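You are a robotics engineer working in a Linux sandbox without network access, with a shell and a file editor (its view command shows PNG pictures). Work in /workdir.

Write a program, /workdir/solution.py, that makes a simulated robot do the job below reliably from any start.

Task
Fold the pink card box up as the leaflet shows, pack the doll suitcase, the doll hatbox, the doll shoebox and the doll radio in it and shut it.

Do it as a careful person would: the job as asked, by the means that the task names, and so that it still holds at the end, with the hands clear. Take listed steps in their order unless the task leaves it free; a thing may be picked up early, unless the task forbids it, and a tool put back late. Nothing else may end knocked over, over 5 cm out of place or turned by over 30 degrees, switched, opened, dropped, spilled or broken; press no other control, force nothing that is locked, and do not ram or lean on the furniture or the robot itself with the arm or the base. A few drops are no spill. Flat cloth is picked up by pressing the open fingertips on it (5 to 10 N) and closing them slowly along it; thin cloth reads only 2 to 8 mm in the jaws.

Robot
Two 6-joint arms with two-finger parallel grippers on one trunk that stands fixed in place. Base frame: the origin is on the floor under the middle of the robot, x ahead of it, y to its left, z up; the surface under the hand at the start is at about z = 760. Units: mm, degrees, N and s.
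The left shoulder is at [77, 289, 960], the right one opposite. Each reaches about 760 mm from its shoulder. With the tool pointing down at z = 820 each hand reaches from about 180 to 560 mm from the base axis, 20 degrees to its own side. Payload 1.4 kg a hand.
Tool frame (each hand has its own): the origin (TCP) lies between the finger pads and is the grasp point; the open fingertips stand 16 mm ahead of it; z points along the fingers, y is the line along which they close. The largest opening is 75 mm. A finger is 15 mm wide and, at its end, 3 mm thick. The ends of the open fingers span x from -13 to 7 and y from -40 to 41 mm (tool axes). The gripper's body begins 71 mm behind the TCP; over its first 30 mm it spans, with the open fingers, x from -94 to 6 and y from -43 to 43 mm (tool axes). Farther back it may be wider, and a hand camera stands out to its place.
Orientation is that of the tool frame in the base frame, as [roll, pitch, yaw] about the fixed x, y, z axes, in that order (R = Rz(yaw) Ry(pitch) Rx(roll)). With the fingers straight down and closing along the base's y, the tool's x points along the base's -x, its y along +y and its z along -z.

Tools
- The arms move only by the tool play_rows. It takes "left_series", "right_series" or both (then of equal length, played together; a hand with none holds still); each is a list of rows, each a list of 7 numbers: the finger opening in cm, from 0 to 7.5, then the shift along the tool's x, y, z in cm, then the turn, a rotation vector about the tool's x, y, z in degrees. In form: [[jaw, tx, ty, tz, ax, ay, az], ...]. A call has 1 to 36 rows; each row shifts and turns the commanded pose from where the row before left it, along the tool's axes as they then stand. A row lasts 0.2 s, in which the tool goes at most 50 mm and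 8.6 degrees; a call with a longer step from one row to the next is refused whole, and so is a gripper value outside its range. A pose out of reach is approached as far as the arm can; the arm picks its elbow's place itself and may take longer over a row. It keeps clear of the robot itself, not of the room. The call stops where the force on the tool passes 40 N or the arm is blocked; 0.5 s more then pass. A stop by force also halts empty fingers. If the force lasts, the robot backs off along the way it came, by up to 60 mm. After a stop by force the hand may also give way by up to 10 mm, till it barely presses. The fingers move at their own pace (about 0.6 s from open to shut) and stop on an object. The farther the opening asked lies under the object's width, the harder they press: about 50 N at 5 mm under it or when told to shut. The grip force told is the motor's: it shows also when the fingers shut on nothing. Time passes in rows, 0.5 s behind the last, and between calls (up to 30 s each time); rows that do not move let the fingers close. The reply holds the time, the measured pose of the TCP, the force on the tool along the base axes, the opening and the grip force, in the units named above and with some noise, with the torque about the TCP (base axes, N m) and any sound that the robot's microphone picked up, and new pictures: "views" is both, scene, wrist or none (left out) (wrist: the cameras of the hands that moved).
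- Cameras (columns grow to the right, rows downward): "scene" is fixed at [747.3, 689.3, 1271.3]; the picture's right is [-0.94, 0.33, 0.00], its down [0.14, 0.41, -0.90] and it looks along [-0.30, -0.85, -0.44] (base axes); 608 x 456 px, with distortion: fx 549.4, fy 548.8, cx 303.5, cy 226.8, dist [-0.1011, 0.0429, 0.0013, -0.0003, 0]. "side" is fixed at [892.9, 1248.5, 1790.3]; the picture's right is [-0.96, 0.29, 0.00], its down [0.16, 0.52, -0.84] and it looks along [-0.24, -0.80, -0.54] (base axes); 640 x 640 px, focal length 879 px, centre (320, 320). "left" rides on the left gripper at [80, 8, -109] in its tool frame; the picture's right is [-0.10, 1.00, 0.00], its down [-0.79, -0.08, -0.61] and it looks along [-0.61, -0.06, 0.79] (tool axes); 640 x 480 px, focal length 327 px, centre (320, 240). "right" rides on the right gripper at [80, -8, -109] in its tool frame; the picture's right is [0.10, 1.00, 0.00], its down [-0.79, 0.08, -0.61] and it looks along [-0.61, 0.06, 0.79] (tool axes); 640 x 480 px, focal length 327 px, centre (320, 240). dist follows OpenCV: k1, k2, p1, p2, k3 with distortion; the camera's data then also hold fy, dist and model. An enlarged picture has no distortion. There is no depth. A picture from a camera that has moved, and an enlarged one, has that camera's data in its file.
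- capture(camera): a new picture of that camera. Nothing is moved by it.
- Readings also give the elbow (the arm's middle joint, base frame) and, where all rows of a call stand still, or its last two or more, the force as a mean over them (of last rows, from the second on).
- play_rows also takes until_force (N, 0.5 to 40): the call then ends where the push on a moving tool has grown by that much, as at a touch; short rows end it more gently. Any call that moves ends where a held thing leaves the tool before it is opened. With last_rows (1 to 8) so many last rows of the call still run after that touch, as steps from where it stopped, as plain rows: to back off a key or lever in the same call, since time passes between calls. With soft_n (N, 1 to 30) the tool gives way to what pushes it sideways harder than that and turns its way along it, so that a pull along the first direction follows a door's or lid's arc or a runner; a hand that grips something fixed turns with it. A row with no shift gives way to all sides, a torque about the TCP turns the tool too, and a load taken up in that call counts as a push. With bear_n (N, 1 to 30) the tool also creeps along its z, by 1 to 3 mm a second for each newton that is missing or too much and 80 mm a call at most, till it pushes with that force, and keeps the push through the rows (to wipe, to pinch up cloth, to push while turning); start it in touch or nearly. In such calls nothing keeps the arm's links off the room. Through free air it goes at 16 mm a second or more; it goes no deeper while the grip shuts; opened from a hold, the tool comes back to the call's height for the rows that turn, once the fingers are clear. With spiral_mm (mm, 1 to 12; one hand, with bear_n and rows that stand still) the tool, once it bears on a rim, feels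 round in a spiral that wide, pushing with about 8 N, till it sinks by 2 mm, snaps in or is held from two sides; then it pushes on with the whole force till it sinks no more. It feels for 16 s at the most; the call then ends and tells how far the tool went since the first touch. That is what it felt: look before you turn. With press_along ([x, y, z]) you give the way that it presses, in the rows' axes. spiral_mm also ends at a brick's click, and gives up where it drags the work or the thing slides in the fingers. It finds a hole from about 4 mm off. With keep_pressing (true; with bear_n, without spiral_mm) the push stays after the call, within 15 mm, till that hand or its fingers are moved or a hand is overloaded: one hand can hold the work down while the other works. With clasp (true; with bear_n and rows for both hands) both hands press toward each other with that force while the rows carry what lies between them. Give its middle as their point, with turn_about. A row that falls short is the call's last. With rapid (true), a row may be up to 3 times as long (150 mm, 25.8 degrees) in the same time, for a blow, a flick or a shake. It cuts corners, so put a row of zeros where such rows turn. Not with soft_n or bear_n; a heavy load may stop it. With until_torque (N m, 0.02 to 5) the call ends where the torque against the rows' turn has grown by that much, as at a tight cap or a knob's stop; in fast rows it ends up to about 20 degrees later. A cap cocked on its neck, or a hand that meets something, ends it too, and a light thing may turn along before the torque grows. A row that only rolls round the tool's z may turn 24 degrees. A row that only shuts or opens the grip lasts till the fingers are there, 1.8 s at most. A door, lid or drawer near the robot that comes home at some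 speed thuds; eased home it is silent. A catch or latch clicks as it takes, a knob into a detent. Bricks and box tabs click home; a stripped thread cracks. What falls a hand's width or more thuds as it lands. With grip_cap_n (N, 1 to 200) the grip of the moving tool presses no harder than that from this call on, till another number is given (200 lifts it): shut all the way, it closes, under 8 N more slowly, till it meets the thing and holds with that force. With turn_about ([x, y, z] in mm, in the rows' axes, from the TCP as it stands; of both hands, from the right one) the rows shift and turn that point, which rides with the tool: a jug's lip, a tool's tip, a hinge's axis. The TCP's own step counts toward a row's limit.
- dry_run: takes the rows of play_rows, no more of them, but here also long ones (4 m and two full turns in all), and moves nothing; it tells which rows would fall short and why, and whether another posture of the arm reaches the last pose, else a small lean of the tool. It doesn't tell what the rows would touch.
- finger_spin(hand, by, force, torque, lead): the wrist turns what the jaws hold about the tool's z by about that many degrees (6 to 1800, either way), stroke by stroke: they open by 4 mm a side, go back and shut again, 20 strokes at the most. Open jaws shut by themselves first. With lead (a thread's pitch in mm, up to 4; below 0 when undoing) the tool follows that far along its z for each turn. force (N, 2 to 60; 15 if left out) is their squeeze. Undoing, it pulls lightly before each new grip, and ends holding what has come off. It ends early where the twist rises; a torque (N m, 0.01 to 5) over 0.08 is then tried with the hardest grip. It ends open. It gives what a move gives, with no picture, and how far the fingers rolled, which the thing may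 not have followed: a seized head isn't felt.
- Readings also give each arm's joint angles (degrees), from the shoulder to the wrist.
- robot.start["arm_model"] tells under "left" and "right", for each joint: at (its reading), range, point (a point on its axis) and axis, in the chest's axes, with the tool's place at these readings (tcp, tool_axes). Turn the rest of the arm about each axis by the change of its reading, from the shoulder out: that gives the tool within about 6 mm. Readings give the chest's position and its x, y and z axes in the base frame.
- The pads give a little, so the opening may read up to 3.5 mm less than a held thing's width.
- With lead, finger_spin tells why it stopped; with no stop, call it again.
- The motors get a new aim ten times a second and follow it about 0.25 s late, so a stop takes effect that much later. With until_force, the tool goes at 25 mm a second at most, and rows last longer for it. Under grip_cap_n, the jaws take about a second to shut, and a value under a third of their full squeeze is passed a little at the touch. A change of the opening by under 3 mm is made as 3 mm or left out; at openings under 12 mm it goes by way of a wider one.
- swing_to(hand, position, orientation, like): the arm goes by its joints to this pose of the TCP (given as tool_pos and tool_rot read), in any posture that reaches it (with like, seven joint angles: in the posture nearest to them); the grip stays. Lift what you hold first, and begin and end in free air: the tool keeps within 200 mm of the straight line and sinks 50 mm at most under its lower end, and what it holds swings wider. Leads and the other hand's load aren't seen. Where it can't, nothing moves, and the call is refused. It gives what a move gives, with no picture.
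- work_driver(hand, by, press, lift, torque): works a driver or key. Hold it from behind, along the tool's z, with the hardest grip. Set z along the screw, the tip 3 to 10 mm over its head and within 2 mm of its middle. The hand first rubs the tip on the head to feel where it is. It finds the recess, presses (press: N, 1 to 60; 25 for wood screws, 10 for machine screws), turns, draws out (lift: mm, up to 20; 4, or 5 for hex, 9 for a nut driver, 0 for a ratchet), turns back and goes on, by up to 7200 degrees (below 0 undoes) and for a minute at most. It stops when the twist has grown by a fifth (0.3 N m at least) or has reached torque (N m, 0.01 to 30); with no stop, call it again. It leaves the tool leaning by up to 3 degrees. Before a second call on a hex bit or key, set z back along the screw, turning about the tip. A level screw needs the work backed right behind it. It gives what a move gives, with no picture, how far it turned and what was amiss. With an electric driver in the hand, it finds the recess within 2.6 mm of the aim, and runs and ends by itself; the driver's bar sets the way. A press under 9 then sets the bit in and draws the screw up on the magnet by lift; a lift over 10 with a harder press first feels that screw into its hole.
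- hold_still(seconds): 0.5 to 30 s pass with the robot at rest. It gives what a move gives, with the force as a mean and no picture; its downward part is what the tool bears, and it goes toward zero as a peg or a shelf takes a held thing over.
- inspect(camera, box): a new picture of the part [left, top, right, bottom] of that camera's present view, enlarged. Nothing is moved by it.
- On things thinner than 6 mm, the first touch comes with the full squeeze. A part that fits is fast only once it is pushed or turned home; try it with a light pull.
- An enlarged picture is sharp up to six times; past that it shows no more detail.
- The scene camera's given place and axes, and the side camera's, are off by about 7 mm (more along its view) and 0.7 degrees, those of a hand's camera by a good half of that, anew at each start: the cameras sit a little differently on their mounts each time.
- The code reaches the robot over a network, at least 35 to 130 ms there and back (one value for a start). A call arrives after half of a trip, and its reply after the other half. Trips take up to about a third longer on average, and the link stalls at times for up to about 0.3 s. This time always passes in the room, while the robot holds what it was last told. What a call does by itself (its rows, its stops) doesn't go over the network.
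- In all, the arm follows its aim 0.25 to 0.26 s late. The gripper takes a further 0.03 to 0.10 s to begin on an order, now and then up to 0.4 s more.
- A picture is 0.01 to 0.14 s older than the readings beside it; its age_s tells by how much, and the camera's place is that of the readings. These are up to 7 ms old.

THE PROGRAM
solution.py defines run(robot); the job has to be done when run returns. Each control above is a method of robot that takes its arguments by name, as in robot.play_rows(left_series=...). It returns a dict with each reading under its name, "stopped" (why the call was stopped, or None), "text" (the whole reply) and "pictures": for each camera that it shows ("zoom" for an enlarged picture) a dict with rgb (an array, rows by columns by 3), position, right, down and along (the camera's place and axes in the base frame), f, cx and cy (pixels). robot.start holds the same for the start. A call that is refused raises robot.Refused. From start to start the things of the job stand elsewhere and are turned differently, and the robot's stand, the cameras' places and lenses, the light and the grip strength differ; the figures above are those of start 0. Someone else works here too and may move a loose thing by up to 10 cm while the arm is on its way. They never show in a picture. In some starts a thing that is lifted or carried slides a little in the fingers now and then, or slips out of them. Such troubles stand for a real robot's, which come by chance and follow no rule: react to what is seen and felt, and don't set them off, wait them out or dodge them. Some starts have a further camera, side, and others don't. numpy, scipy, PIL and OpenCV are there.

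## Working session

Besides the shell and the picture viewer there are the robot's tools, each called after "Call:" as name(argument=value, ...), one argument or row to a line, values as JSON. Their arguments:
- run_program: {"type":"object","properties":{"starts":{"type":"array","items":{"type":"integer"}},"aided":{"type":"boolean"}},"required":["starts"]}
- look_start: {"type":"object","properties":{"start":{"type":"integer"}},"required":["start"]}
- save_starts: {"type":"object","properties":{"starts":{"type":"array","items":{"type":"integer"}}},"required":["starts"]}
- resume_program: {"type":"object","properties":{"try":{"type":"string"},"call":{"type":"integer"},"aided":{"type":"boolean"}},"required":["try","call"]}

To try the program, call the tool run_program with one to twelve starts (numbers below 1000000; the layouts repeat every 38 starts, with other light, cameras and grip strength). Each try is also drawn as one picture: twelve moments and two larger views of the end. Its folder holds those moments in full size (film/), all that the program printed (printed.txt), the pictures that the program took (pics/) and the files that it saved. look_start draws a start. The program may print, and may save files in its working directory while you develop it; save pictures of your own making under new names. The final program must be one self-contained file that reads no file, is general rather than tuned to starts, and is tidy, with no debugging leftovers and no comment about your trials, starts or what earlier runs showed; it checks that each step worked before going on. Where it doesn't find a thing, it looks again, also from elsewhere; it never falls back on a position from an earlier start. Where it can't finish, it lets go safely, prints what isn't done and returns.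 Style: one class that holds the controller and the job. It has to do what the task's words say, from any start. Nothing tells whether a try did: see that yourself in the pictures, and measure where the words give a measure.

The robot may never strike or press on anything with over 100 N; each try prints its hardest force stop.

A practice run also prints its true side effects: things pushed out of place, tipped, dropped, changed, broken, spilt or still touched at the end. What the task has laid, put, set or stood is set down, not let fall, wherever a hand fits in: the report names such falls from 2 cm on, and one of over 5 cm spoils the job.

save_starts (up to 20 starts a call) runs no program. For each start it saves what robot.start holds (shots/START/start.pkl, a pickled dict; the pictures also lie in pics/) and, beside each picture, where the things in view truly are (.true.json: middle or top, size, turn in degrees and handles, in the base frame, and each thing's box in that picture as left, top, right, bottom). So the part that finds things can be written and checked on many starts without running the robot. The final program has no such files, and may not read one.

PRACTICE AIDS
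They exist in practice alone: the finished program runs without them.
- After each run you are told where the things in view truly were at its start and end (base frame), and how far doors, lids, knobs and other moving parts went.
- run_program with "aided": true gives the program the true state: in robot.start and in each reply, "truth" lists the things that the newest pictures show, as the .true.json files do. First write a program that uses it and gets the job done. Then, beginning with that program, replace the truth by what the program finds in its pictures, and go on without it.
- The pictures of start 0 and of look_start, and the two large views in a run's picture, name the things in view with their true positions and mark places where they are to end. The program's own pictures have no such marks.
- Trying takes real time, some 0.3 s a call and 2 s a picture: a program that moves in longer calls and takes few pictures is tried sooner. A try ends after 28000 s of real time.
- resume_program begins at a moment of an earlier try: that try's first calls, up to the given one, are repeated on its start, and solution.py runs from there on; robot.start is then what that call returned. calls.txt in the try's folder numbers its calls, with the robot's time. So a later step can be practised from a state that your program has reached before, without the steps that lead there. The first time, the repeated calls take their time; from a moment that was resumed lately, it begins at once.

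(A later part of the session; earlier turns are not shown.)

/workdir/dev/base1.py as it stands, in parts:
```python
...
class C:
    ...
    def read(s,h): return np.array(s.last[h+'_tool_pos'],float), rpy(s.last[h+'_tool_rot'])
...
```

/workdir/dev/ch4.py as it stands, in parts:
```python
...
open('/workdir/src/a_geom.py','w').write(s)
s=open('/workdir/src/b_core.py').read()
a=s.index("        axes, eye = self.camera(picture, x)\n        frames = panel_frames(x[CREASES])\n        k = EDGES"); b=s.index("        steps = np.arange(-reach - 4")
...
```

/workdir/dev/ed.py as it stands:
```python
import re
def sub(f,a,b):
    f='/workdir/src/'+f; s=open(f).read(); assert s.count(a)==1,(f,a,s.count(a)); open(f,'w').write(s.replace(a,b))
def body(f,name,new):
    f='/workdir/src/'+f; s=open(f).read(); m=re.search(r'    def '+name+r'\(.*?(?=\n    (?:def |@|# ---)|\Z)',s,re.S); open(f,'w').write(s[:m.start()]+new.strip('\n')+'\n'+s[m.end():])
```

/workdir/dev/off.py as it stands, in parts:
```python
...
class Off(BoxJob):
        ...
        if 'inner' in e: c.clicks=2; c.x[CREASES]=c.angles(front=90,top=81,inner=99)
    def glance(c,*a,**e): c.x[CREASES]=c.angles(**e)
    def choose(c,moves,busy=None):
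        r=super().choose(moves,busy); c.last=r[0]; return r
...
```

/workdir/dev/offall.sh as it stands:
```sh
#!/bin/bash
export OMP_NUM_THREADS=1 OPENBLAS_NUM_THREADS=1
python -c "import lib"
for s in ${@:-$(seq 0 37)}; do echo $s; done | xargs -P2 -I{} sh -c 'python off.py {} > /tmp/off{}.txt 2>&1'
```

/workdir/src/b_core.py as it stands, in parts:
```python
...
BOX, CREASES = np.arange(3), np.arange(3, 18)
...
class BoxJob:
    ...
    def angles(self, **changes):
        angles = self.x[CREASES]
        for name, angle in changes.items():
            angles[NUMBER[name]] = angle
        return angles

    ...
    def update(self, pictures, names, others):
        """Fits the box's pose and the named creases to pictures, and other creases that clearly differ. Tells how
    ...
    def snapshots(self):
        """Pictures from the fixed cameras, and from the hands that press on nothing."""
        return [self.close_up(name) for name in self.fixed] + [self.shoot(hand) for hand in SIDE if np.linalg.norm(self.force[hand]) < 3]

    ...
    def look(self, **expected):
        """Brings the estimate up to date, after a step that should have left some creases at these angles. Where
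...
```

```bash
cd /workdir/src; sed -n 421,839p b_core.py
```

```text
                corners = PANELS[name][3] @ frames[0][k][:, :2].T + frames[1][k]
                middle, half = np.float32([(corners.max(0) + corners.min(0)) / 2, np.ptp(corners, axis=0) / 2 + 3])
                beyond = reduce(np.maximum, [abs(columns[i] - middle[i]) - half[i] for i in range(3)]) - radii
                near = beyond < 20
                beyond[near] = panel_gap(frames, name, centres[near]) - np.broadcast_to(radii, near.shape)[near]
                gaps[name] = beyond.min(-1)
        return gaps

    def item_gap(self, name, points):
        """About how far points of the base frame are from an item."""
        pose, size = self.items[name], np.array(ITEMS[name][0])
        x, y, z = np.moveaxis(abs((points - [*pose[:2], TABLE + pose[3] + size[2] / 2]) @ about(Z, pose[2])), -1, 0)
        beside = np.hypot(x, y) - size[0] / 2 if name == 'hatbox' else np.maximum(x - size[0] / 2, y - size[1] / 2)
        return np.maximum(beside, z - size[2] / 2)

    def room_gaps(self, points):
        """Distance of points of the base frame from the things around and the items that are still to be packed."""
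        loose = [self.item_gap(name, points).clip(0) for name in self.items if not self.packed(name)]
        return reduce(np.minimum, loose, self.field[cells(points)])

    def gaps(self, hand, q, opening, frames=None, skip=(), other=None):
        """The arm's least distance from the table, the card, the things around and the other arm."""
        centres, radii = self.arm_balls(hand, q, opening)
        fingers, radii = radii == 0, radii + LOOSE
        gaps = self.card_gaps(centres, radii, frames or panel_frames(self.angles()), skip)
        axes, origin = self.box_frame()
        world = centres @ axes.T + origin
        around = self.field[cells(world)] - radii
        gaps['room'] = around[..., ~fingers if 'low things' in skip else slice(None)].min(-1)
        low = world[..., 2] - radii < TABLE + 60
        for name in self.items.keys() - set(skip):
            gaps[name] = np.full(low.shape, 35.)
            gaps[name][low] = self.item_gap(name, world[low]) - np.broadcast_to(radii, low.shape)[low]
            gaps[name] = gaps[name].min(-1)
        if 'arm' not in skip:
            other = (self.reading(OTHER[hand]), self.jaw[OTHER[hand]]) if other is None else other
            gaps['arm'] = self.apart(hand, q, opening, *other)
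        return gaps

    def apart(self, hand, q, opening, other_q, other_opening):
        """The least distance between the arms."""
        (mine, radii), (theirs, _) = self.arm_balls(hand, q, opening), self.arm_balls(OTHER[hand], other_q, other_opening)
        big = (radii > 0) | (np.arange(len(radii)) % 9 == 0)
        mine, theirs, radii = np.float32(mine[..., big, :]), np.float32(theirs[..., big, :]), np.float32(radii + LOOSE)[big]
        squares = (mine ** 2).sum(-1)[..., None] + (theirs ** 2).sum(-1)[..., None, :] - 2 * mine @ np.swapaxes(theirs, -1, -2)
        return (np.sqrt(np.maximum(squares, 0)) - radii[:, None] - radii).min((-1, -2))

    def beam_gap(self, hand, q):
        """The arm's least distance from the robot's beam."""
        centres, radii = self.arm_balls(hand, q, 0)
        centres = in_room(self.x[None, BOX], centres)[0]
        return (np.linalg.norm(centres - np.clip(centres, *BEAM), axis=-1) - radii).min(-1)

    def clearance(self, hand, q, opening, **options):
        return np.min(list(self.gaps(hand, q, opening, **options).values()), 0)

    def way_between(self, hand, start, end, opening, margin, other, tries):
        """Joint readings of a free way from start to end, through as few stops as can be found."""
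        def free(a, b):
            q = np.linspace(a, b, int(abs(b - a).max() / 2.5) + 2)
            ease = np.minimum(abs(q - start).max(1) / 2 + ends[0], abs(q - end).max(1) / 2 + ends[1])
            return (self.clearance(hand, q, opening, other=other) >= np.minimum(margin, ease)).all()

        ends = self.clearance(hand, np.array([start, end]), opening, other=other) - 1
        if self.apart(hand, end, opening, *other) < 3:
            return None
        if free(start, end):
            return [end]
        trees = [[[start]], [[end]]]
        for count in range(tries):
            tree, facing = trees[count % 2], trees[1 - count % 2]
            branch = tree[self.random.integers(len(tree))]
            stop = branch[-1] + self.random.random() * .5 * (facing[0][0] - branch[-1]) + \
                self.random.random() * (self.random.normal(size=6) * [10, 8, 12, 20, 20, 30] - [0, 15, 0, 0, 0, 0])
            stop = np.clip(stop, LIMITS[:, 0] + 6, LIMITS[:, 1] - 6)
            if inverse(hand, *forward(hand, stop))[1] < 3 or abs(inverse(hand, *forward(hand, stop))[0] - stop).max() > .1 \
                    or not free(branch[-1], stop):
                continue
            tree.append(branch + [stop])
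            for rest in sorted(facing, key=lambda b: len(b) * 30 + abs(b[-1] - stop).max())[:3]:
                if free(stop, rest[-1]):
                    way = tree[-1] + rest[::-1]
                    return (way[::-1] if count % 2 else way)[1:]
        return None

    # ------------------------------------------------------------ moving

    def rows(self, hand, goals, jaws, extra):
        """Rows that lead the joints through these readings, with an allowance for their friction, and each row's goal."""
        rows, numbers, last, (old_place, old_axes) = [], [], self.goal[hand], self.aim[hand]
        for i, (goal, jaw) in enumerate(zip(goals, jaws)):
            order = goal + self.drag[hand] * np.clip((goal - last) / .06, -1, 1) + extra[i]
            place, axes = forward(hand, np.clip(order, *(LIMITS + [1, -1]).T))
            swing = turn_of(old_axes.T @ axes)
            count = int(max(np.linalg.norm(place - old_place) / 48, np.linalg.norm(swing) / 8.4)) + 1
            for j in range(count):
                shift = (old_axes @ turn(swing * j / count)).T @ (place - old_place) / count
                rows.append([float(v) for v in (np.clip(jaw, 0, 75) / 10, *shift / 10, *swing / count)])
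            numbers += [i] * count
            last, old_place, old_axes = goal, place, axes
        return rows, numbers

    def play(self, hand, goals, jaws, extra=0., resumes=3):
        """Moves a hand as far as its rows are in reach. It goes on if card merely slips out between open fingers."""
        jaws, extra = np.broadcast_to(jaws, len(goals)), np.broadcast_to(extra, (len(goals), 6))
        rows, numbers = self.rows(hand, goals, jaws, extra)
        for first in range(0, len(rows), 36):
            part = rows[first:first + 36]
            short = re.search(r'fall short: rows? (\d+).*', self.robot.dry_run(**{hand + '_series': part})['text'])
            part = part[:int(short[1]) - 1] if short else part
            if part and not self.send(hand, part):
                slip = re.search(r'row (\d+).*left the tool', self.reply['stopped'])
                done = slip and numbers[first + min(int(slip[1]), len(part)) - 1]
                if not (slip and resumes and jaws[done] > 3):
                    raise Stopped(f"the {hand} arm was stopped: {self.reply['stopped']}")
                if self.hold and self.hold.hand != hand:
                    self.pin(self.hold, self.hold.press)
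                return self.play(hand, goals[done:], jaws[done:], extra[done:], resumes - 1)
            if short:
                self.stay(hand)
                raise Stopped(f'the {hand} arm would {short[0]}')
        self.goal[hand] = goals[-1]

    def send(self, hand, rows, **options):
        """Plays rows and tells whether they ran to their end."""
        self.reply = self.robot.play_rows(**{hand + '_series': rows}, **options)
        self.clicks += self.reply['text'].count('click')
        for row in np.array(rows):
            place, axes = self.aim[hand]
            self.aim[hand], self.jaw[hand] = (place + 10 * axes @ row[1:4], axes @ turn(row[4:])), 10 * row[0]
        return self.heed_stop()

    def heed_stop(self):
        """After a stop, both hands rest where they have got to. Tells whether the last move ran to its end."""
        for hand in SIDE if self.reply['stopped'] else ():
            self.stay(hand)
            self.aim[hand] = forward(hand, self.reading(hand))
        return not self.reply['stopped']

    def stay(self, hand):
        """Takes the pose that a hand has got to as its goal, with no push, and gives its place."""
        self.goal[hand], self.force[hand] = self.reading(hand), 0 * Z
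        return self.tool(hand)[0]

    def clamp(self, hand, jaw, force=200):
        """Moves the fingers alone, and gives the opening that they come to."""
        for _ in range(3):
            if self.send(hand, [[float(jaw) / 10, 0, 0, 0, 0, 0, 0]] * 2, grip_cap_n=force):
                break
        return self.opening(hand)

    def travel(self, hand, way, jaw):
        """Takes a hand through free air, by way of these joint readings."""
        stops = [self.reading(hand), *way]
        goals = []
        for a, b in zip(stops[:-1], stops[1:]):
            places, axes = forward(hand, np.linspace(a, b, 9))
            length = np.linalg.norm(np.diff(places, axis=0), axis=1).max() * 8
            swing = np.linalg.norm(turn_of(np.swapaxes(axes[:-1], 1, 2) @ axes[1:]), axis=1).max() * 8
            count = int(max(length / 34, swing / 6)) + 2
            share = np.linspace(0, 1, count + 1)[1:, None]
            goals += list(a + (b - a) * (share - .1 * sin(360 * share)))
        self.play(hand, goals, jaw)
        if shift_by(hand, goals[-1], self.reading(hand) - goals[-1]) > 9:
            self.aim_anew(hand)

    def aim_anew(self, hand):
        """Sends a hand to its goal by its pose, since rows that fall a little short leave its aim off unnoticed."""
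        place, axes = forward(hand, self.goal[hand])
        self.trace('RESYNC', hand, self.reading(hand) - self.goal[hand], self.reply[OTHER[hand] + '_contact_force'])
        with suppress(self.robot.Refused):
            self.reply = self.robot.swing_to(hand=hand, position=place.tolist(), like=np.insert(self.goal[hand], 2, 0).tolist(),
                                             orientation=Rotation.from_matrix(axes).as_euler('xyz', degrees=True).tolist())
            self.aim[hand] = place, axes
            self.trace('RESYNC', self.reply['stopped'], self.reading(hand) - self.goal[hand], self.reply[OTHER[hand] + '_contact_force'])
            self.heed_stop()

    def push(self, hand, q, force, tip=(0, 0, 15)):
        """What to add to joint readings so that a point of the tool pushes with a force (box frame)."""
        place, axes = forward(hand, q)
        lever = jacobian(hand, q, (place + axes @ np.array(tip, float))[..., None, :])
        return np.degrees(apply(lever, np.asarray(force, float) @ self.arm_frame(hand)[0]) / STIFFNESS)

    def follow(self, hand, places, axes=None, jaws=None, forces=0., tip=(0, 0, 15), step=4):
        """Leads the tool through poses of the box frame, while a point of it pushes with these forces."""
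        places = np.reshape(places, (-1, 3))
        last = (*self.tool(hand, self.goal[hand]), self.jaw[hand], self.force[hand])
        keys = zip(places, np.broadcast_to(last[1] if axes is None else axes, (len(places), 3, 3)),
                   np.broadcast_to(last[2] if jaws is None else jaws, len(places)), np.broadcast_to(forces, places.shape))
        path = []
        for key in keys:
            swing = turn_of(key[1] @ last[1].T)
            length = max(np.linalg.norm(key[0] - last[0]), 1.5 * np.linalg.norm(swing), abs(key[2] - last[2]) / 2)
            for u in np.linspace(0, 1, int(max(length / step, np.linalg.norm(key[3] - last[3]) / 4)) + 2)[1:]:
                path.append([turn(u * swing) @ last[1] if i == 1 else last[i] + u * (key[i] - last[i]) for i in range(4)])
            last = key
        places, axes, jaws, forces = map(np.array, zip(*path))
        goals = self.joints(hand, places, axes)[0]
        extra = self.push(hand, goals, forces, tip)
        self.play(hand, goals, jaws, extra * GIVE / np.maximum(shift_by(hand, goals, extra), GIVE)[:, None])
        self.force[hand] = forces[-1]

    def leans(self, most=60, count=6000):
        """Random tool axes that lean from straight down by no more than so much."""
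        lean, bearing = most * np.sqrt(self.random.random(count)), self.random.uniform(0, 360, count)
        return turn(np.c_[cos(bearing), sin(bearing), 0 * lean] * lean[:, None]) @ \
            about(Z, self.random.uniform(0, 360, count)) @ DOWN

    # ------------------------------------------------------------ looking around

    def lookouts(self, hand, low, high, steep, count=60000):
        """Random joint readings with the fingers between two corners (box frame) and the camera looking down at
        least so steeply; and the camera's axes and place at each."""
        axes = self.leans(70, count)
        places = self.random.uniform(low, high, (count, 3))
        q, room = self.joints(hand, places, axes)
        eyes, axes = places + axes @ MOUNT[hand][1], axes @ MOUNT[hand][0]
        good = (room > 7) & (axes[:, 2, 2] < -sin(steep)) & (q[:, 1] > -40)
        return q[good], axes[good], eyes[good]

    @staticmethod
    def in_sight(axes, eyes, points):
        """For each of a hand camera's poses, which points lie in the part of its picture that the hand leaves free."""
        x, y, z = np.moveaxis((points - eyes[:, None]) @ axes, -1, 0)
        return (abs(x) < .9 * z) & (y > -.68 * z) & (y < .12 * z)

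    def survey(self, count):
        """Takes pictures of the table with the fixed cameras, and with each hand from high above it."""
        pictures = []
        ground = np.array([(x, y, z) for x in range(-450, 451, 50) for y in range(-300, 451, 50) for z in (0, 150)], float)
        worth = np.exp(-(ground[:, :2] ** 2).sum(1) / 450 ** 2) * (in_room(self.x[None, BOX], ground)[0, :, 0] > 150)
        for hand in ('right', 'left'):
            self.bring({OTHER[hand]: (PARK, 75)})
            q, axes, eyes = (part[:800] for part in self.lookouts(hand, (-450, -450, 335), (450, 450, 390), 45))
            sight = self.in_sight(axes, eyes, ground) * (self.clearance(hand, q, 75) > 12)[:, None]
            fresh = np.minimum(.2 + 2 * self.in_sight(axes, eyes, card_points(self.shape())).mean(1), 1)
            for _ in range(count):
                best = (sight @ worth * fresh * np.exp(-np.linalg.norm(q - self.reading(hand), axis=1) / 250)).argmax()
                worth *= 1 - .25 * sight[best]
                fresh *= 1 - np.exp(-((eyes - eyes[best]) ** 2).sum(1) / 90 ** 2)
                self.bring({hand: (q[best], 75)})
                pictures.append(self.shoot(hand))
        self.bring({'left': (PARK, 75)})
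        return [self.shoot(name) for name in self.fixed] + pictures

    def calibrate(self, hand, count=4):
        """Looks at the blank from several sides and from near by, so that the estimate learns the arm's errors."""
        q, axes, eyes = self.lookouts(hand, (-170, -140, 70), (170, 140, 150), 35)
        q = q[self.in_sight(axes, eyes, card_points(self.shape())[::5]).mean(1) > .45][:200]
        q = q[self.clearance(hand, q, 75) > 30]
        apart = np.full(len(q), 1e3) - np.linalg.norm(q - self.reading(hand), axis=1)
        for _ in range(min(count, len(q))):
            best = apart.argmax()
            apart = np.minimum(apart, np.linalg.norm((q - q[best]) * [2, 1.5, 1, 1, 1.5, .6], axis=1))
            self.bring({hand: (q[best], 75)}, margin=25)
            self.trace('calibrated', hand, round(self.study(self.shoot(hand), 2)))

    def look_around(self):
        """Finds the blank, the items and what stands around them, and learns the errors of arms and cameras."""
        first = [self.develop(name, picture) for name, picture in self.reply['pictures'].items()]
        self.fixed = {picture['name']: picture for picture in first if picture['name'] in FIXED}
        self.x[BOX] = self.find_box(first)[0][0]
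        for hand in SIDE:
            self.travel(hand, [np.r_[self.reading(hand)[0], PARK[1:]]], 75)
        for count in (7, 9):
            pictures = self.survey(count)
            poses, area = self.find_box(pictures)
            if area < 1e5:
                continue
            for hand in SIDE:
                self.study_fingers(hand, pictures)
            if self.settle(poses, pictures) and self.find_items(ITEMS, pictures):
                break
        else:
            raise GivenUp("the blank or an item isn't to be seen")
        self.map_room(pictures)
        for hand in SIDE:
            self.calibrate(hand)
            self.bring({hand: (PARK, 75)})

    def card_shown(self, picture):
        marks = self.edge_marks(picture, self.x, 10, self.arm_mask(picture, self.x))
        return len(marks['sought']) if marks else 0

    def close_up(self, name):
        """An enlarged picture of the box from a fixed camera."""
        picture = self.fixed[name]
        axes, eye = self.camera(picture, self.x)
        pixels, size = project(picture, (card_points(self.shape()) - eye) @ axes), np.array(picture['rgb'].shape[1::-1])
        half = np.minimum(max((np.ptp(pixels, axis=0) / 2 + 35) / [4, 3]) * np.array([4, 3]), size / 2)
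        middle = np.clip((pixels.min(0) + pixels.max(0)) / 2, half, size - half)
        return self.shoot(name, [*middle - half, *middle + half])

    def edge_view(self, picture):
        """A view with the card's edges, and the pixels that show neither card nor an item."""
        view = self.view(picture)
        distance = np.percentile(np.linalg.norm(card_points(self.shape()) - self.camera(picture, self.x)[1], axis=1), 15)
        slack = round(np.clip((HSL if picture['name'] in SIDE else FSL) * picture['f'] / distance, 1, 12))
        card = card_colour(view.image)
        for name, pose in self.items.items():
            view.free &= card | (grown(silhouette(view, item_points(name, pose), np.zeros(48)), 3) == 0)
        return varied(weighed(view, 2 * card - 1, self.box_frame()[1], 4), edges=card_edges(view.image, slack), slack=slack,
                      bare=view.free * (1 - grown(card, 3 * slack, -2 * slack)))

    def locate(self, views, panels):
        """Takes the pose near the old one at which the views bear out some panels best, and tells how well they do."""
        angles = self.angles()
        poses = np.array([self.x[BOX], climb(lambda pose: self.card_cover(views, pose, angles), self.x[BOX], [16, 16, 8], 3)[1]])
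        for spread in (4, 2):
            poses = np.r_[poses, poses.repeat(6 * spread, 0) + self.random.normal(size=(12 * spread, 3)) * [spread, spread, spread / 3]]
            scores, counts = support(views, poses, np.tile(angles, (len(poses), 1)), panels)
            best = (scores + (8 + .03 * counts[0]) * (np.arange(len(poses)) == 0)).argmax()
            poses = poses[[0, scores.argmax()]]
        if best:
            self.shift_box(poses[1])
            self.doubt(BOX, [4, 4, 1.5])
        return scores[best] / (counts[best] + 20)

    def scan(self, views, names, inertia):
        """Takes the angles of some creases that the views bear out best, if that is by more than the inertia.
        Tells by how much they beat quite different ones."""
        creases, unexplained = [NUMBER[name] for name in names], []
        panels, (least, most), old = CARRIED[:, creases].any(1), SWINGS[creases].T, self.angles()
        most = np.where([name in self.bent for name in names], most, 30)
        for view in views:
            _, at, _, _, seen = edge_pixels(view.picture, *self.camera(view.picture, self.x), self.shape(), EDGES, view.free)
            taken, at = np.zeros(view.free.shape), at[seen & ~panels[EDGES[:, 0].astype(int)]].astype(int)
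            taken[at[:, 1], at[:, 0]] = 1
            unexplained.append(varied(view, free=view.free & (grown(taken, view.slack + 2) == 0)))
        tried, scores = np.zeros((0, len(NAMES))), np.zeros(0)
        for spread in (0, 7, 3) if len(names) > 1 else (0,):
            if spread:
                angles = tried[np.argsort(-scores)[:20]].repeat(15, 0)
                angles[:, creases] = np.clip(angles[:, creases] + self.random.normal(0, spread, (300, len(names))), least, most)
            else:
                shares = np.array(list(product(np.linspace(0, 1, (60, 24, 10)[len(names) - 1]), repeat=len(names))))
                angles = np.tile(old, (len(shares) + 1, 1))
                angles[1:, creases] = least + shares * (most - least)
            tried = np.r_[tried, angles]
            scores = np.r_[scores, support(unexplained, np.tile(self.x[BOX], (len(angles), 1)), angles, panels)[0]]
        best = (scores + inertia * np.exp(-((tried - old) ** 2).sum(1) / 12 ** 2) + (np.arange(len(tried)) == 0)).argmax()
        if best:
            self.forget(CREASES[creases], 4)
        self.x[CREASES] = tried[best]
        return scores[best] - scores[abs(tried - tried[best]).max(1) > 20].max()

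    def update(self, pictures, names, others):
        """Fits the box's pose and the named creases to pictures, and other creases that clearly differ. Tells how
        well the pictures bear out the whole, and which of the named creases they leave in doubt."""
        views, creases = [self.edge_view(picture) for picture in pictures], [NUMBER[name] for name in names]
        self.doubt(BOX, [1, 1, .4])
        self.doubt(CREASES[[NUMBER[name] for name in others]], 1)
        self.forget(CREASES[creases], 4)
        self.locate(views, ~CARRIED[:, creases].any(1))
        if len(names) > 1:
            self.scan(views, names, WEAK)
        margins = self.margins = {name: self.scan(views, [name], WEAK if {*names} & {*carriers(name)} else STRONG) for name in NAMES if name in (*names, *others)}
        quality = self.quality = self.locate(views, CARRIED[:, 0] | True)
        for picture in pictures:
            self.study(picture)
        return quality, [name for name, k in zip(names, CREASES[creases]) if margins[name] < 5 or self.P[k, k] > 2 ** 2]

    def snapshots(self):
        """Pictures from the fixed cameras, and from the hands that press on nothing."""
        return [self.close_up(name) for name in self.fixed] + [self.shoot(hand) for hand in SIDE if np.linalg.norm(self.force[hand]) < 3]

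    def vantage(self, names, pictures):
        """A picture from a new place, where a free hand sees best how some creases stand."""
        panels = CARRIED[:, [NUMBER[name] for name in names]].any(1)
        rows, best = EDGES[panels[EDGES[:, 0].astype(int)]], (0,)
        points = card_points(self.shape())[panels[CARD[:, 0].astype(int)]]
        points = points[::len(points) // 8 + 1]
        for picture in {picture['name']: picture for picture in pictures if picture['name'] in SIDE}.values():
            hand, other = picture['name'], OTHER[picture['name']]
            q, axes, eyes = self.lookouts(hand, points.mean(0) + [-200, -200, 90], points.mean(0) + [200, 200, 220], 30)
            centres, radii = self.arm_balls(other, self.reading(other), self.opening(other))
            rays = unit(points - eyes[:, None])[:, :, None]
            hidden = (np.linalg.norm(np.cross(centres[radii > 0] - eyes[:, None, None], rays), axis=-1) < radii[radii > 0] + 10).any(-1)
            merit = (self.in_sight(axes, eyes, points) & ~hidden).mean(1) ** 2 * np.exp(-np.linalg.norm(q - self.reading(hand), axis=1) / 200)
            for old in pictures:
                merit *= 1 - np.exp(-((eyes - self.camera(old, self.x)[1]) ** 2).sum(1) / 80 ** 2)
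            keep = np.argsort(-merit)[:100]
            keep = keep[self.clearance(hand, q[keep], self.jaw[hand]) > 25]
            (_, at, _, across, seen), (_, moved, *_) = (
                edge_pixels(picture, axes[keep], eyes[keep], self.shape(**{name: self.angle(name) + step for name in names}), rows,
                            np.ones(picture['rgb'].shape[:2], bool)) for step in (0, 1))
            merit = merit[keep] * (seen * np.minimum(abs(((moved - at) * across).sum(-1)), 1.2)).sum(1)
            if merit.max(initial=0) > best[0]:
                best = merit.max(), hand, q[keep[merit.argmax()]]
        if not best[0]:
            self.unpin()
            return self.survey(1)
        self.bring({best[1]: (best[2], self.jaw[best[1]])})
        return [self.shoot(best[1])]



    def look(self, **expected):
        """Brings the estimate up to date, after a step that should have left some creases at these angles. Where
        the pictures leave a doubt, more are taken from elsewhere."""
        self.x[CREASES] = self.angles(**expected)
        fast = ('front', 'top', 'inner', 'earL', 'earR', 'sideL', 'sideR') * (self.clicks > 1)
        fast += ('rearL', 'rearR', 'wingL', 'wingR', 'flap') * any(map(self.packed, self.items))
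        names, others = [name for name in expected if name not in fast], [name for name in NAMES[1:] if name not in fast]
        pictures, before = self.snapshots(), self.supposing()
        for count in range(4):
            self.x, self.P, self.items = before.x.copy(), before.P.copy(), dict(before.items)
            if count == 3 and quality < .25:
                self.shift_box(self.find_box(pictures)[0][0])
                self.forget(BOX, [6, 6, 2])
            quality, doubtful = self.update(pictures, names, others)
            if quality > .25 and (not doubtful or count > 1):
                return
            if quality > .25:
                pictures += self.vantage(doubtful, pictures)
            elif count < 3:
                self.unpin()
                pictures += self.survey(1 + count)
        raise Trouble("the box isn't to be made out")
```

```bash
cd /workdir/src; cat d_dev.py e19.py mk.sh; sed -n 230,266p c_job.py; cat ../dev/lg.py
```

```text
import pickle, time, os, inspect, traceback
np.set_printoptions(precision=1, suppress=True, linewidth=220)
TRUE = {'front': 'front wall', 'top': 'wall top', 'inner': 'inner wall', 'back': 'back wall', 'lid': 'lid', 'flap': 'lid flap',
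        'sideR': 'right side', 'sideL': 'left side', 'earR': 'right front ear', 'earL': 'left front ear',
        'rearR': 'right back ear', 'rearL': 'left back ear', 'wingR': 'right lid wing', 'wingL': 'left lid wing'}
T0 = time.time()


def slim(p):
    return {k: (cv2.imencode('.png', v)[1] if k == 'rgb' else v) for k, v in p.items() if k != 'image'}


class Spy:
    def __init__(self, robot, job):
        self.robot, self.job, self.start, self.Refused = robot, job, robot.start, robot.Refused

    def __getattr__(self, name):
        def call(**k):
            r = getattr(self.robot, name)(**k); j = self.job
            j.calls += 1
            if name != 'dry_run': j.take_truth(r)
            if name == 'play_rows':
                ex = [l for l in r['text'].split('\n') if l and not l.startswith(('t:', 'left_', 'right_', 'chest', 'stops so far')) and 'joints allow' not in l]
                if ex: j.say('   !!', j.calls, [e[:130] for e in ex], loud=False)
            return r
        return call


class Dev(BoxJob):
    record, quiet = True, True

    def __init__(self, robot):
        self.tr, self.calls, self.looks, self.shown = {}, 0, 0, {}
        super().__init__(Spy(robot, self))
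        self.take_truth(robot.start)

    def say(self, *a, loud=False):
        with open('log.txt', 'a') as f: print(*a, file=f)
        if loud or not self.quiet: print(*a)

    def trace(self, *a):
        self.say('     ', *a)

    def take_truth(self, reply):
        self.fresh = {t['name'].replace('pink card box', '').strip(): t for t in reply.get('truth', [])}
        self.tr.update(self.fresh)

    def ta(self):
        out = []
        for n, m in TRUE.items():
            if m in self.tr and abs(self.tr[m]['now'] - self.shown.get(n, 0)) > .9:
                self.shown[n] = self.tr[m]['now']; out.append(f"{n}={self.shown[n]:.0f}")
        if '' in self.tr and abs(self.tb() - self.shown.get('box', 0)).max() > 1.5:
            self.shown['box'] = self.tb(); out.append(f'box {self.tb()}')
        return ' '.join(out)

    def tb(self):
        t = self.tr['']; return np.array([*t['centre'][:2], t['yaw']])

    def true_angles(self):
        return np.array([self.tr[TRUE[n]]['now'] if TRUE.get(n) in self.tr else self.angle(n) for n in NAMES])

    def status(self, hand, tag='', tip=(0, 0, 15)):
        p, R = self.tool(hand); g, G = self.tool(hand, self.goal[hand])
        F = self.box_frame()[0].T @ np.array(self.reply[hand + '_contact_force'])
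        self.say(f'{self.calls:3d} {tag} tip', p + R @ tip, 'err', p + R @ tip - g - G @ tip, 'F', F, 'w', self.opening(hand), self.ta(), f"t={self.reply['t']:.0f}/{time.time() - T0:.0f}")

    def follow(self, hand, places, axes=None, jaws=None, forces=0., tip=(0, 0, 15), step=4):
        who = inspect.stack()[1].function
        try: super().follow(hand, places, axes, jaws, forces, tip, step)
        finally: self.status(hand, hand[0] + ' ' + who, tip)

    def choose(self, moves, busy=None):
        t = time.time(); r = super().choose(moves, busy); h, m, q, hold = r
        if inspect.stack()[1].function != 'can':
            self.say('   chose', h, 'q', q[1], f'lean {acos(-m.axes[1][2, 2]):.0f}', 'at', m.places[1], 'hold', hold and (hold.places[1], round(acos(-hold.axes[1][2, 2]))), f'{time.time() - t:.0f}s')
        return r

    def update(self, pictures, names, others):
        self.looks += 1
        if self.record:
            pickle.dump(dict(x=self.x, P=self.P, names=names, others=others, items=self.items, clicks=self.clicks, bent=self.bent, pics=[slim(p) for p in pictures], true=self.true_angles(), tb=self.tb() if '' in self.tr else None, white=self.white,
                             who=[f.function for f in inspect.stack()[2:4]], calls=self.calls), open(f'look{self.looks:03d}.pkl', 'wb'))
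        if not hasattr(self, 'tb0') and '' in self.tr: self.tb0 = self.x[BOX] - self.tb()
        quality, doubtful = super().update(pictures, names, others)
        wrong = [f'{n}:{a:.0f}/{b:.0f}' for n, a, b in zip(NAMES, self.angles(), self.true_angles()) if abs(a - b) > 4 or n in names]
        self.say(f'   look {self.looks} n{len(pictures)} q{100 * quality:.0f}', doubtful or '', 'off', (self.x[BOX] - self.tb() - self.tb0 + 180) % 360 - 180 if '' in self.tr else self.x[BOX], *wrong, self.ta())
        return quality, doubtful

    def fit_item(self, name, views, pose, reach=45):
        ok = super().fit_item(name, views, pose, reach); t = self.tr.get('doll ' + name)
        if t and name in self.items and self.table is not None:
            self.say('   item', name, ok, self.items[name], 'off', self.items[name][:2] - t['centre'][:2], round((self.items[name][2] - t['yaw'] + 90) % 180 - 90), 'z', t['centre'][2], 'tilt', t.get('tilt'))
            if self.record and len(views) == 1: pickle.dump(dict(x=self.x, P=self.P, pics=[slim(views[0].picture)], white=self.white, name=name, pose=pose, t=t, items=self.items), open(f'spot{self.calls:03d}.pkl', 'wb'))
        return ok

    def settle(self, poses, pictures):
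        if self.record: pickle.dump(dict(x=self.x, P=self.P, poses=poses, pics=[slim(p) for p in pictures], white=self.white, tb=self.tb() if '' in self.tr else None), open('survey.pkl', 'wb'))
        ok = super().settle(poses, pictures)
        if '' in self.tr: self.say('   settled off', ok, (self.x[BOX] - self.tb() + 180) % 360 - 180)
        return ok

    def slide(self, poses):
        self.say('   slide from', self.x[BOX], 'to', poses[-1], 'in', len(poses)); super().slide(poses)

    def advance(self, groups):
        self.save(f'at{self.calls:03d}.pkl')
        if self.reply['t'] > 2100: raise GivenUp('DEV TIME')
        self.say(f'ADVANCE call {self.calls}', [s.name for s in groups[0]])
        try: super().advance(groups)
        except Trouble as e: self.say('TROUBLE', e); raise

    def save(self, name):
        if not self.record: return
        keep = {k: getattr(self, k) for k in ('x', 'P', 'aim', 'goal', 'jaw', 'items', 'calls', 'tr', 'force', 'hold', 'tb0', 'white', 'clicks', 'looks', 'fallen', 'bent') if hasattr(self, k)}
        pickle.dump(keep, open(name, 'wb'))
        if not os.path.exists('room.pkl'):
            pickle.dump(dict(field=np.float16(self.field), table=self.table, fixed={n: slim(p) | dict(rgb=p['rgb']) for n, p in self.fixed.items()}), open('room.pkl', 'wb'))

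    def vantage(self, names, pictures):
        self.say('   vantage', names); return super().vantage(names, pictures)

    def load(self, folder, call):
        self.__dict__.update(pickle.load(open(f'{folder}/at{call:03d}.pkl', 'rb'))); self.__dict__.update(pickle.load(open(f'{folder}/room.pkl', 'rb')))
        self.field = np.float32(self.field); self.take_truth(self.reply); self.look_around = lambda: None

    def go(self):
        try: self.work()
        except Exception: print(traceback.format_exc()[-900:])
        print(f"t={self.reply['t']:.0f} real {time.time() - T0:.0f} cpu {time.process_time():.0f}")


def run(robot):
    Dev(robot).go()
#!/bin/bash
cd /workdir/src; cat a_geom.py b_core.py $( [ -f c_job.py ] && echo c_job.py ) d_dev.py "$@" > /workdir/solution.py; python -c "import ast;ast.parse(open('/workdir/solution.py').read())"
            angle = 90 + atan2(-spoke @ move.out, spoke[2])
            spot = self.point(hand, tip) + (move.length - 14 - np.hypot(spoke @ move.out, spoke[2])) * (cos(angle) * move.out + sin(angle) * Z)
            slant = min(angle + 20, 170)
            self.follow(hand, spot - axes @ tip, axes, forces=max(share * move.squash, 8) * (cos(slant) * Z - sin(slant) * move.out), tip=tip)
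            if angle > 168:
                break

    def fold_flat(self, moves, _):
        """Pushes a panel that is ajar up and over, and lets it come back."""
        hand, move = self.arrange(moves)
        force, tip = TORQUE / move.length, move.tips[6]
        self.follow(hand, move.places[1] - [0 * Z, Z], move.axes[1], forces=[0 * Z, -Z], tip=tip, step=6)
        inward = force * np.interp(move.angles, [15, 45, 80, 135], [2.1, 1.8, 1.1, 1])
        upward = force * np.interp(move.angles, [0, 15, 40, 90, 135], [0, .45, .4, 0, -1.3])
        forces, rest = np.outer(upward, Z) - np.outer(inward, move.out), self.angle(move.name)
        if rest > 30:
            forces *= np.clip((move.angles - rest) / (.6 * rest + 30), .1, 1)[:, None]
        if move.squash:
            self.follow(hand, move.places[2:11], jaws=move.jaws[2:11], forces=forces[:9], tip=tip, step=3)
            with suppress(Stopped):
                self.squash(hand, move)
        else:
            self.follow(hand, move.places[2:6], jaws=move.jaws[2:6], forces=forces[:4], tip=tip, step=3)
            self.lead(hand, move.places[6:], .7 * forces[4:], tip, move.jaws[6:])
        clear = move.places[8] + move.back * move.out
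        self.follow(hand, [*move.places[:7:-1], clear, clear + 30 * Z], move.axes[1], tip=tip, step=7)
        self.look(**{move.name: 90 if move.squash else 55})

    def lead(self, hand, places, forces, tip, jaws=None, offset=0, along_force=False):
        """Leads the tool through places against a load that is only roughly known. Gives the offset that it took."""
        axes = self.tool(hand, self.goal[hand])[1]
        for k, (place, force) in enumerate(zip(places, forces)):
            for _ in range(3):
                self.follow(hand, place + offset, jaws=None if jaws is None else jaws[k], forces=force, tip=tip, step=3)
                miss = place + axes @ tip - self.point(hand, tip)
                if along_force:
                    miss = unit(force) * (miss @ unit(force))
"""lg.py RUN START [from-call [to-call]] : show a log; lg.py RUN : summary"""
import sys,glob,re
run=sys.argv[1]
if len(sys.argv)>2:
    lo=int(sys.argv[3]) if len(sys.argv)>3 else 0; hi=int(sys.argv[4]) if len(sys.argv)>4 else 9999; call=0
    for l in open(glob.glob(f'/workdir/runs/{run}*_start{sys.argv[2]}/log.txt')[0]):
        m=re.match(r' *(?:ADVANCE call |!! )?(\d+) ',l)
        if m: call=int(m[1])
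        if lo<=call<=hi:
            l=re.sub(r'(-?\d+\.\d*)',lambda m:str(round(float(m[1]))),l.rstrip()); l=re.sub(r' +',' ',l).replace('[ ','[').replace(' ]',']').replace('array','')
            if not l.startswith('ADVANCE'): print(re.sub(r' t=\d+/\d+','',l)[:170])
else:
    for f in sorted(sum((glob.glob(f'/workdir/runs/{r}*_start*/log.txt') for r in run.split(',')),[])):
        o=[]; ang={}; cur=None
        def close():
            if cur: o.append(f"{cur[0]}@{cur[1]}" + (f"={ang.get(cur[0],0)}" if cur[0] in ang else ''))
        for l in open(f):
            for n,v in re.findall(r'(\w+)=(-?\d+)',l): ang[n]=v
            if l.startswith('ADVANCE'): close(); cur=None; call=l.split()[2]
            elif 'STEP' in l: cur=(l.split()[1],call)
            elif 'slide from' in l: cur=('>'+l.split()[-1],call)
            elif l.startswith('TROUBLE'): close(); cur=None; o.append('!('+l[8:48].strip()+')')
            elif 'passed its limit' in l: o.append('!STOP')
        close(); print(f.split('/')[-2],' '.join(o),'t',ang.get('t'))
```

```bash
cd /workdir/dev; python - <<'E'
from ed import *
s=open('off.py').read()
s=s.replace("    def glance(c,*a,**e): c.x[CREASES]=c.angles(**e)\n","    def update(c,*a): return 1,[]\n    def snapshots(c): return []\n")
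open('off.py','w').write(s)
p='/workdir/src/b_core.py'; s=open(p).read(); s=s.replace("\n\n\n\n    def look(self","\n\n    def look(self"); open(p,'w').write(s)
E
cat lib.py | head -30; cd ../src; ./mk.sh e19.py; cd ../dev; timeout 280 python off.py 25 2>&1 | tail -30
```

```text
import sys,types,numpy as np,pickle,cv2,os
from util import start,truth,montage,loadpic,glob
src=''.join(open('/workdir/src/'+f).read() for f in ('a_geom.py','b_core.py','c_job.py','d_dev.py') if os.path.exists('/workdir/src/'+f))
if open("/workdir/dev/_all.py").read()!=src: open("/workdir/dev/_all.py","w").write(src)
from _all import *
def fake(s):
    d=start(s); d['truth']=list(truth(s).values())
    return Dev(types.SimpleNamespace(start=d,Refused=KeyError))
  sideL ok left t=51 real 3
  sideR ajar ok right t=75 real 4
  sideR ok right t=98 real 5
  rearL ok right t=130 real 8
  rearR ok right t=165 real 10
  earL ok left t=196 real 12
  earR ok right t=222 real 13
  front ajar ok right t=252 real 16
  front wall ok left t=289 real 18
  slide from [ 397. -119. -125.] to [ 541.1 -139.4   75. ] in 16 real 43
  wingR ajar ok right t=373 real 45
  wingR ok left t=401 real 47
  flap ajar ok right t=439 real 51
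  slide from [ 541.1 -139.4   75. ] to [ 548.2 -140.7  415. ] in 2 real 75
  wingL ajar ok left t=482 real 78
  wingL ok right t=510 real 79
  flap ok left t=544 real 81
  slide from [ 548.2 -140.7  415. ] to [333.6 -34.1 575. ] in 16 real 90
  slide from [333.6 -34.1 575. ] to [387.6 -88.1 575. ] in 3 real 102
  back ok right t=615 real 103
  carried suitcase left t=655 real 103
  carried hatbox left t=681 real 104
  carried shoebox left t=705 real 104
  carried radio left t=729 real 104
  TROUBLE ['lid'] the box has no place where the arms reach it
  slide from [387.6 -88.1 575. ] to [363.8   8.9 925. ] in 5 real 121
  slide from [363.8   8.9 925. ] to [ 414.2   26.9 1235. ] in 5 real 127
  lid ok left t=823 real 130
  lid ok left t=833 real 130
the box is folded, packed and shut
```

```bash
cd /workdir/dev; ls -la ../solution.py; tail -3 ../solution.py; pgrep -fa off.py; rm -f /tmp/off*.txt; nohup ./offall.sh > /dev/null 2>&1 &
sleep 1; echo started
```

```text
-rw-r--r-- 1 agent agent 146980 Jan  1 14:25 ../solution.py

def run(robot):
    Dev(robot).go()
started
```

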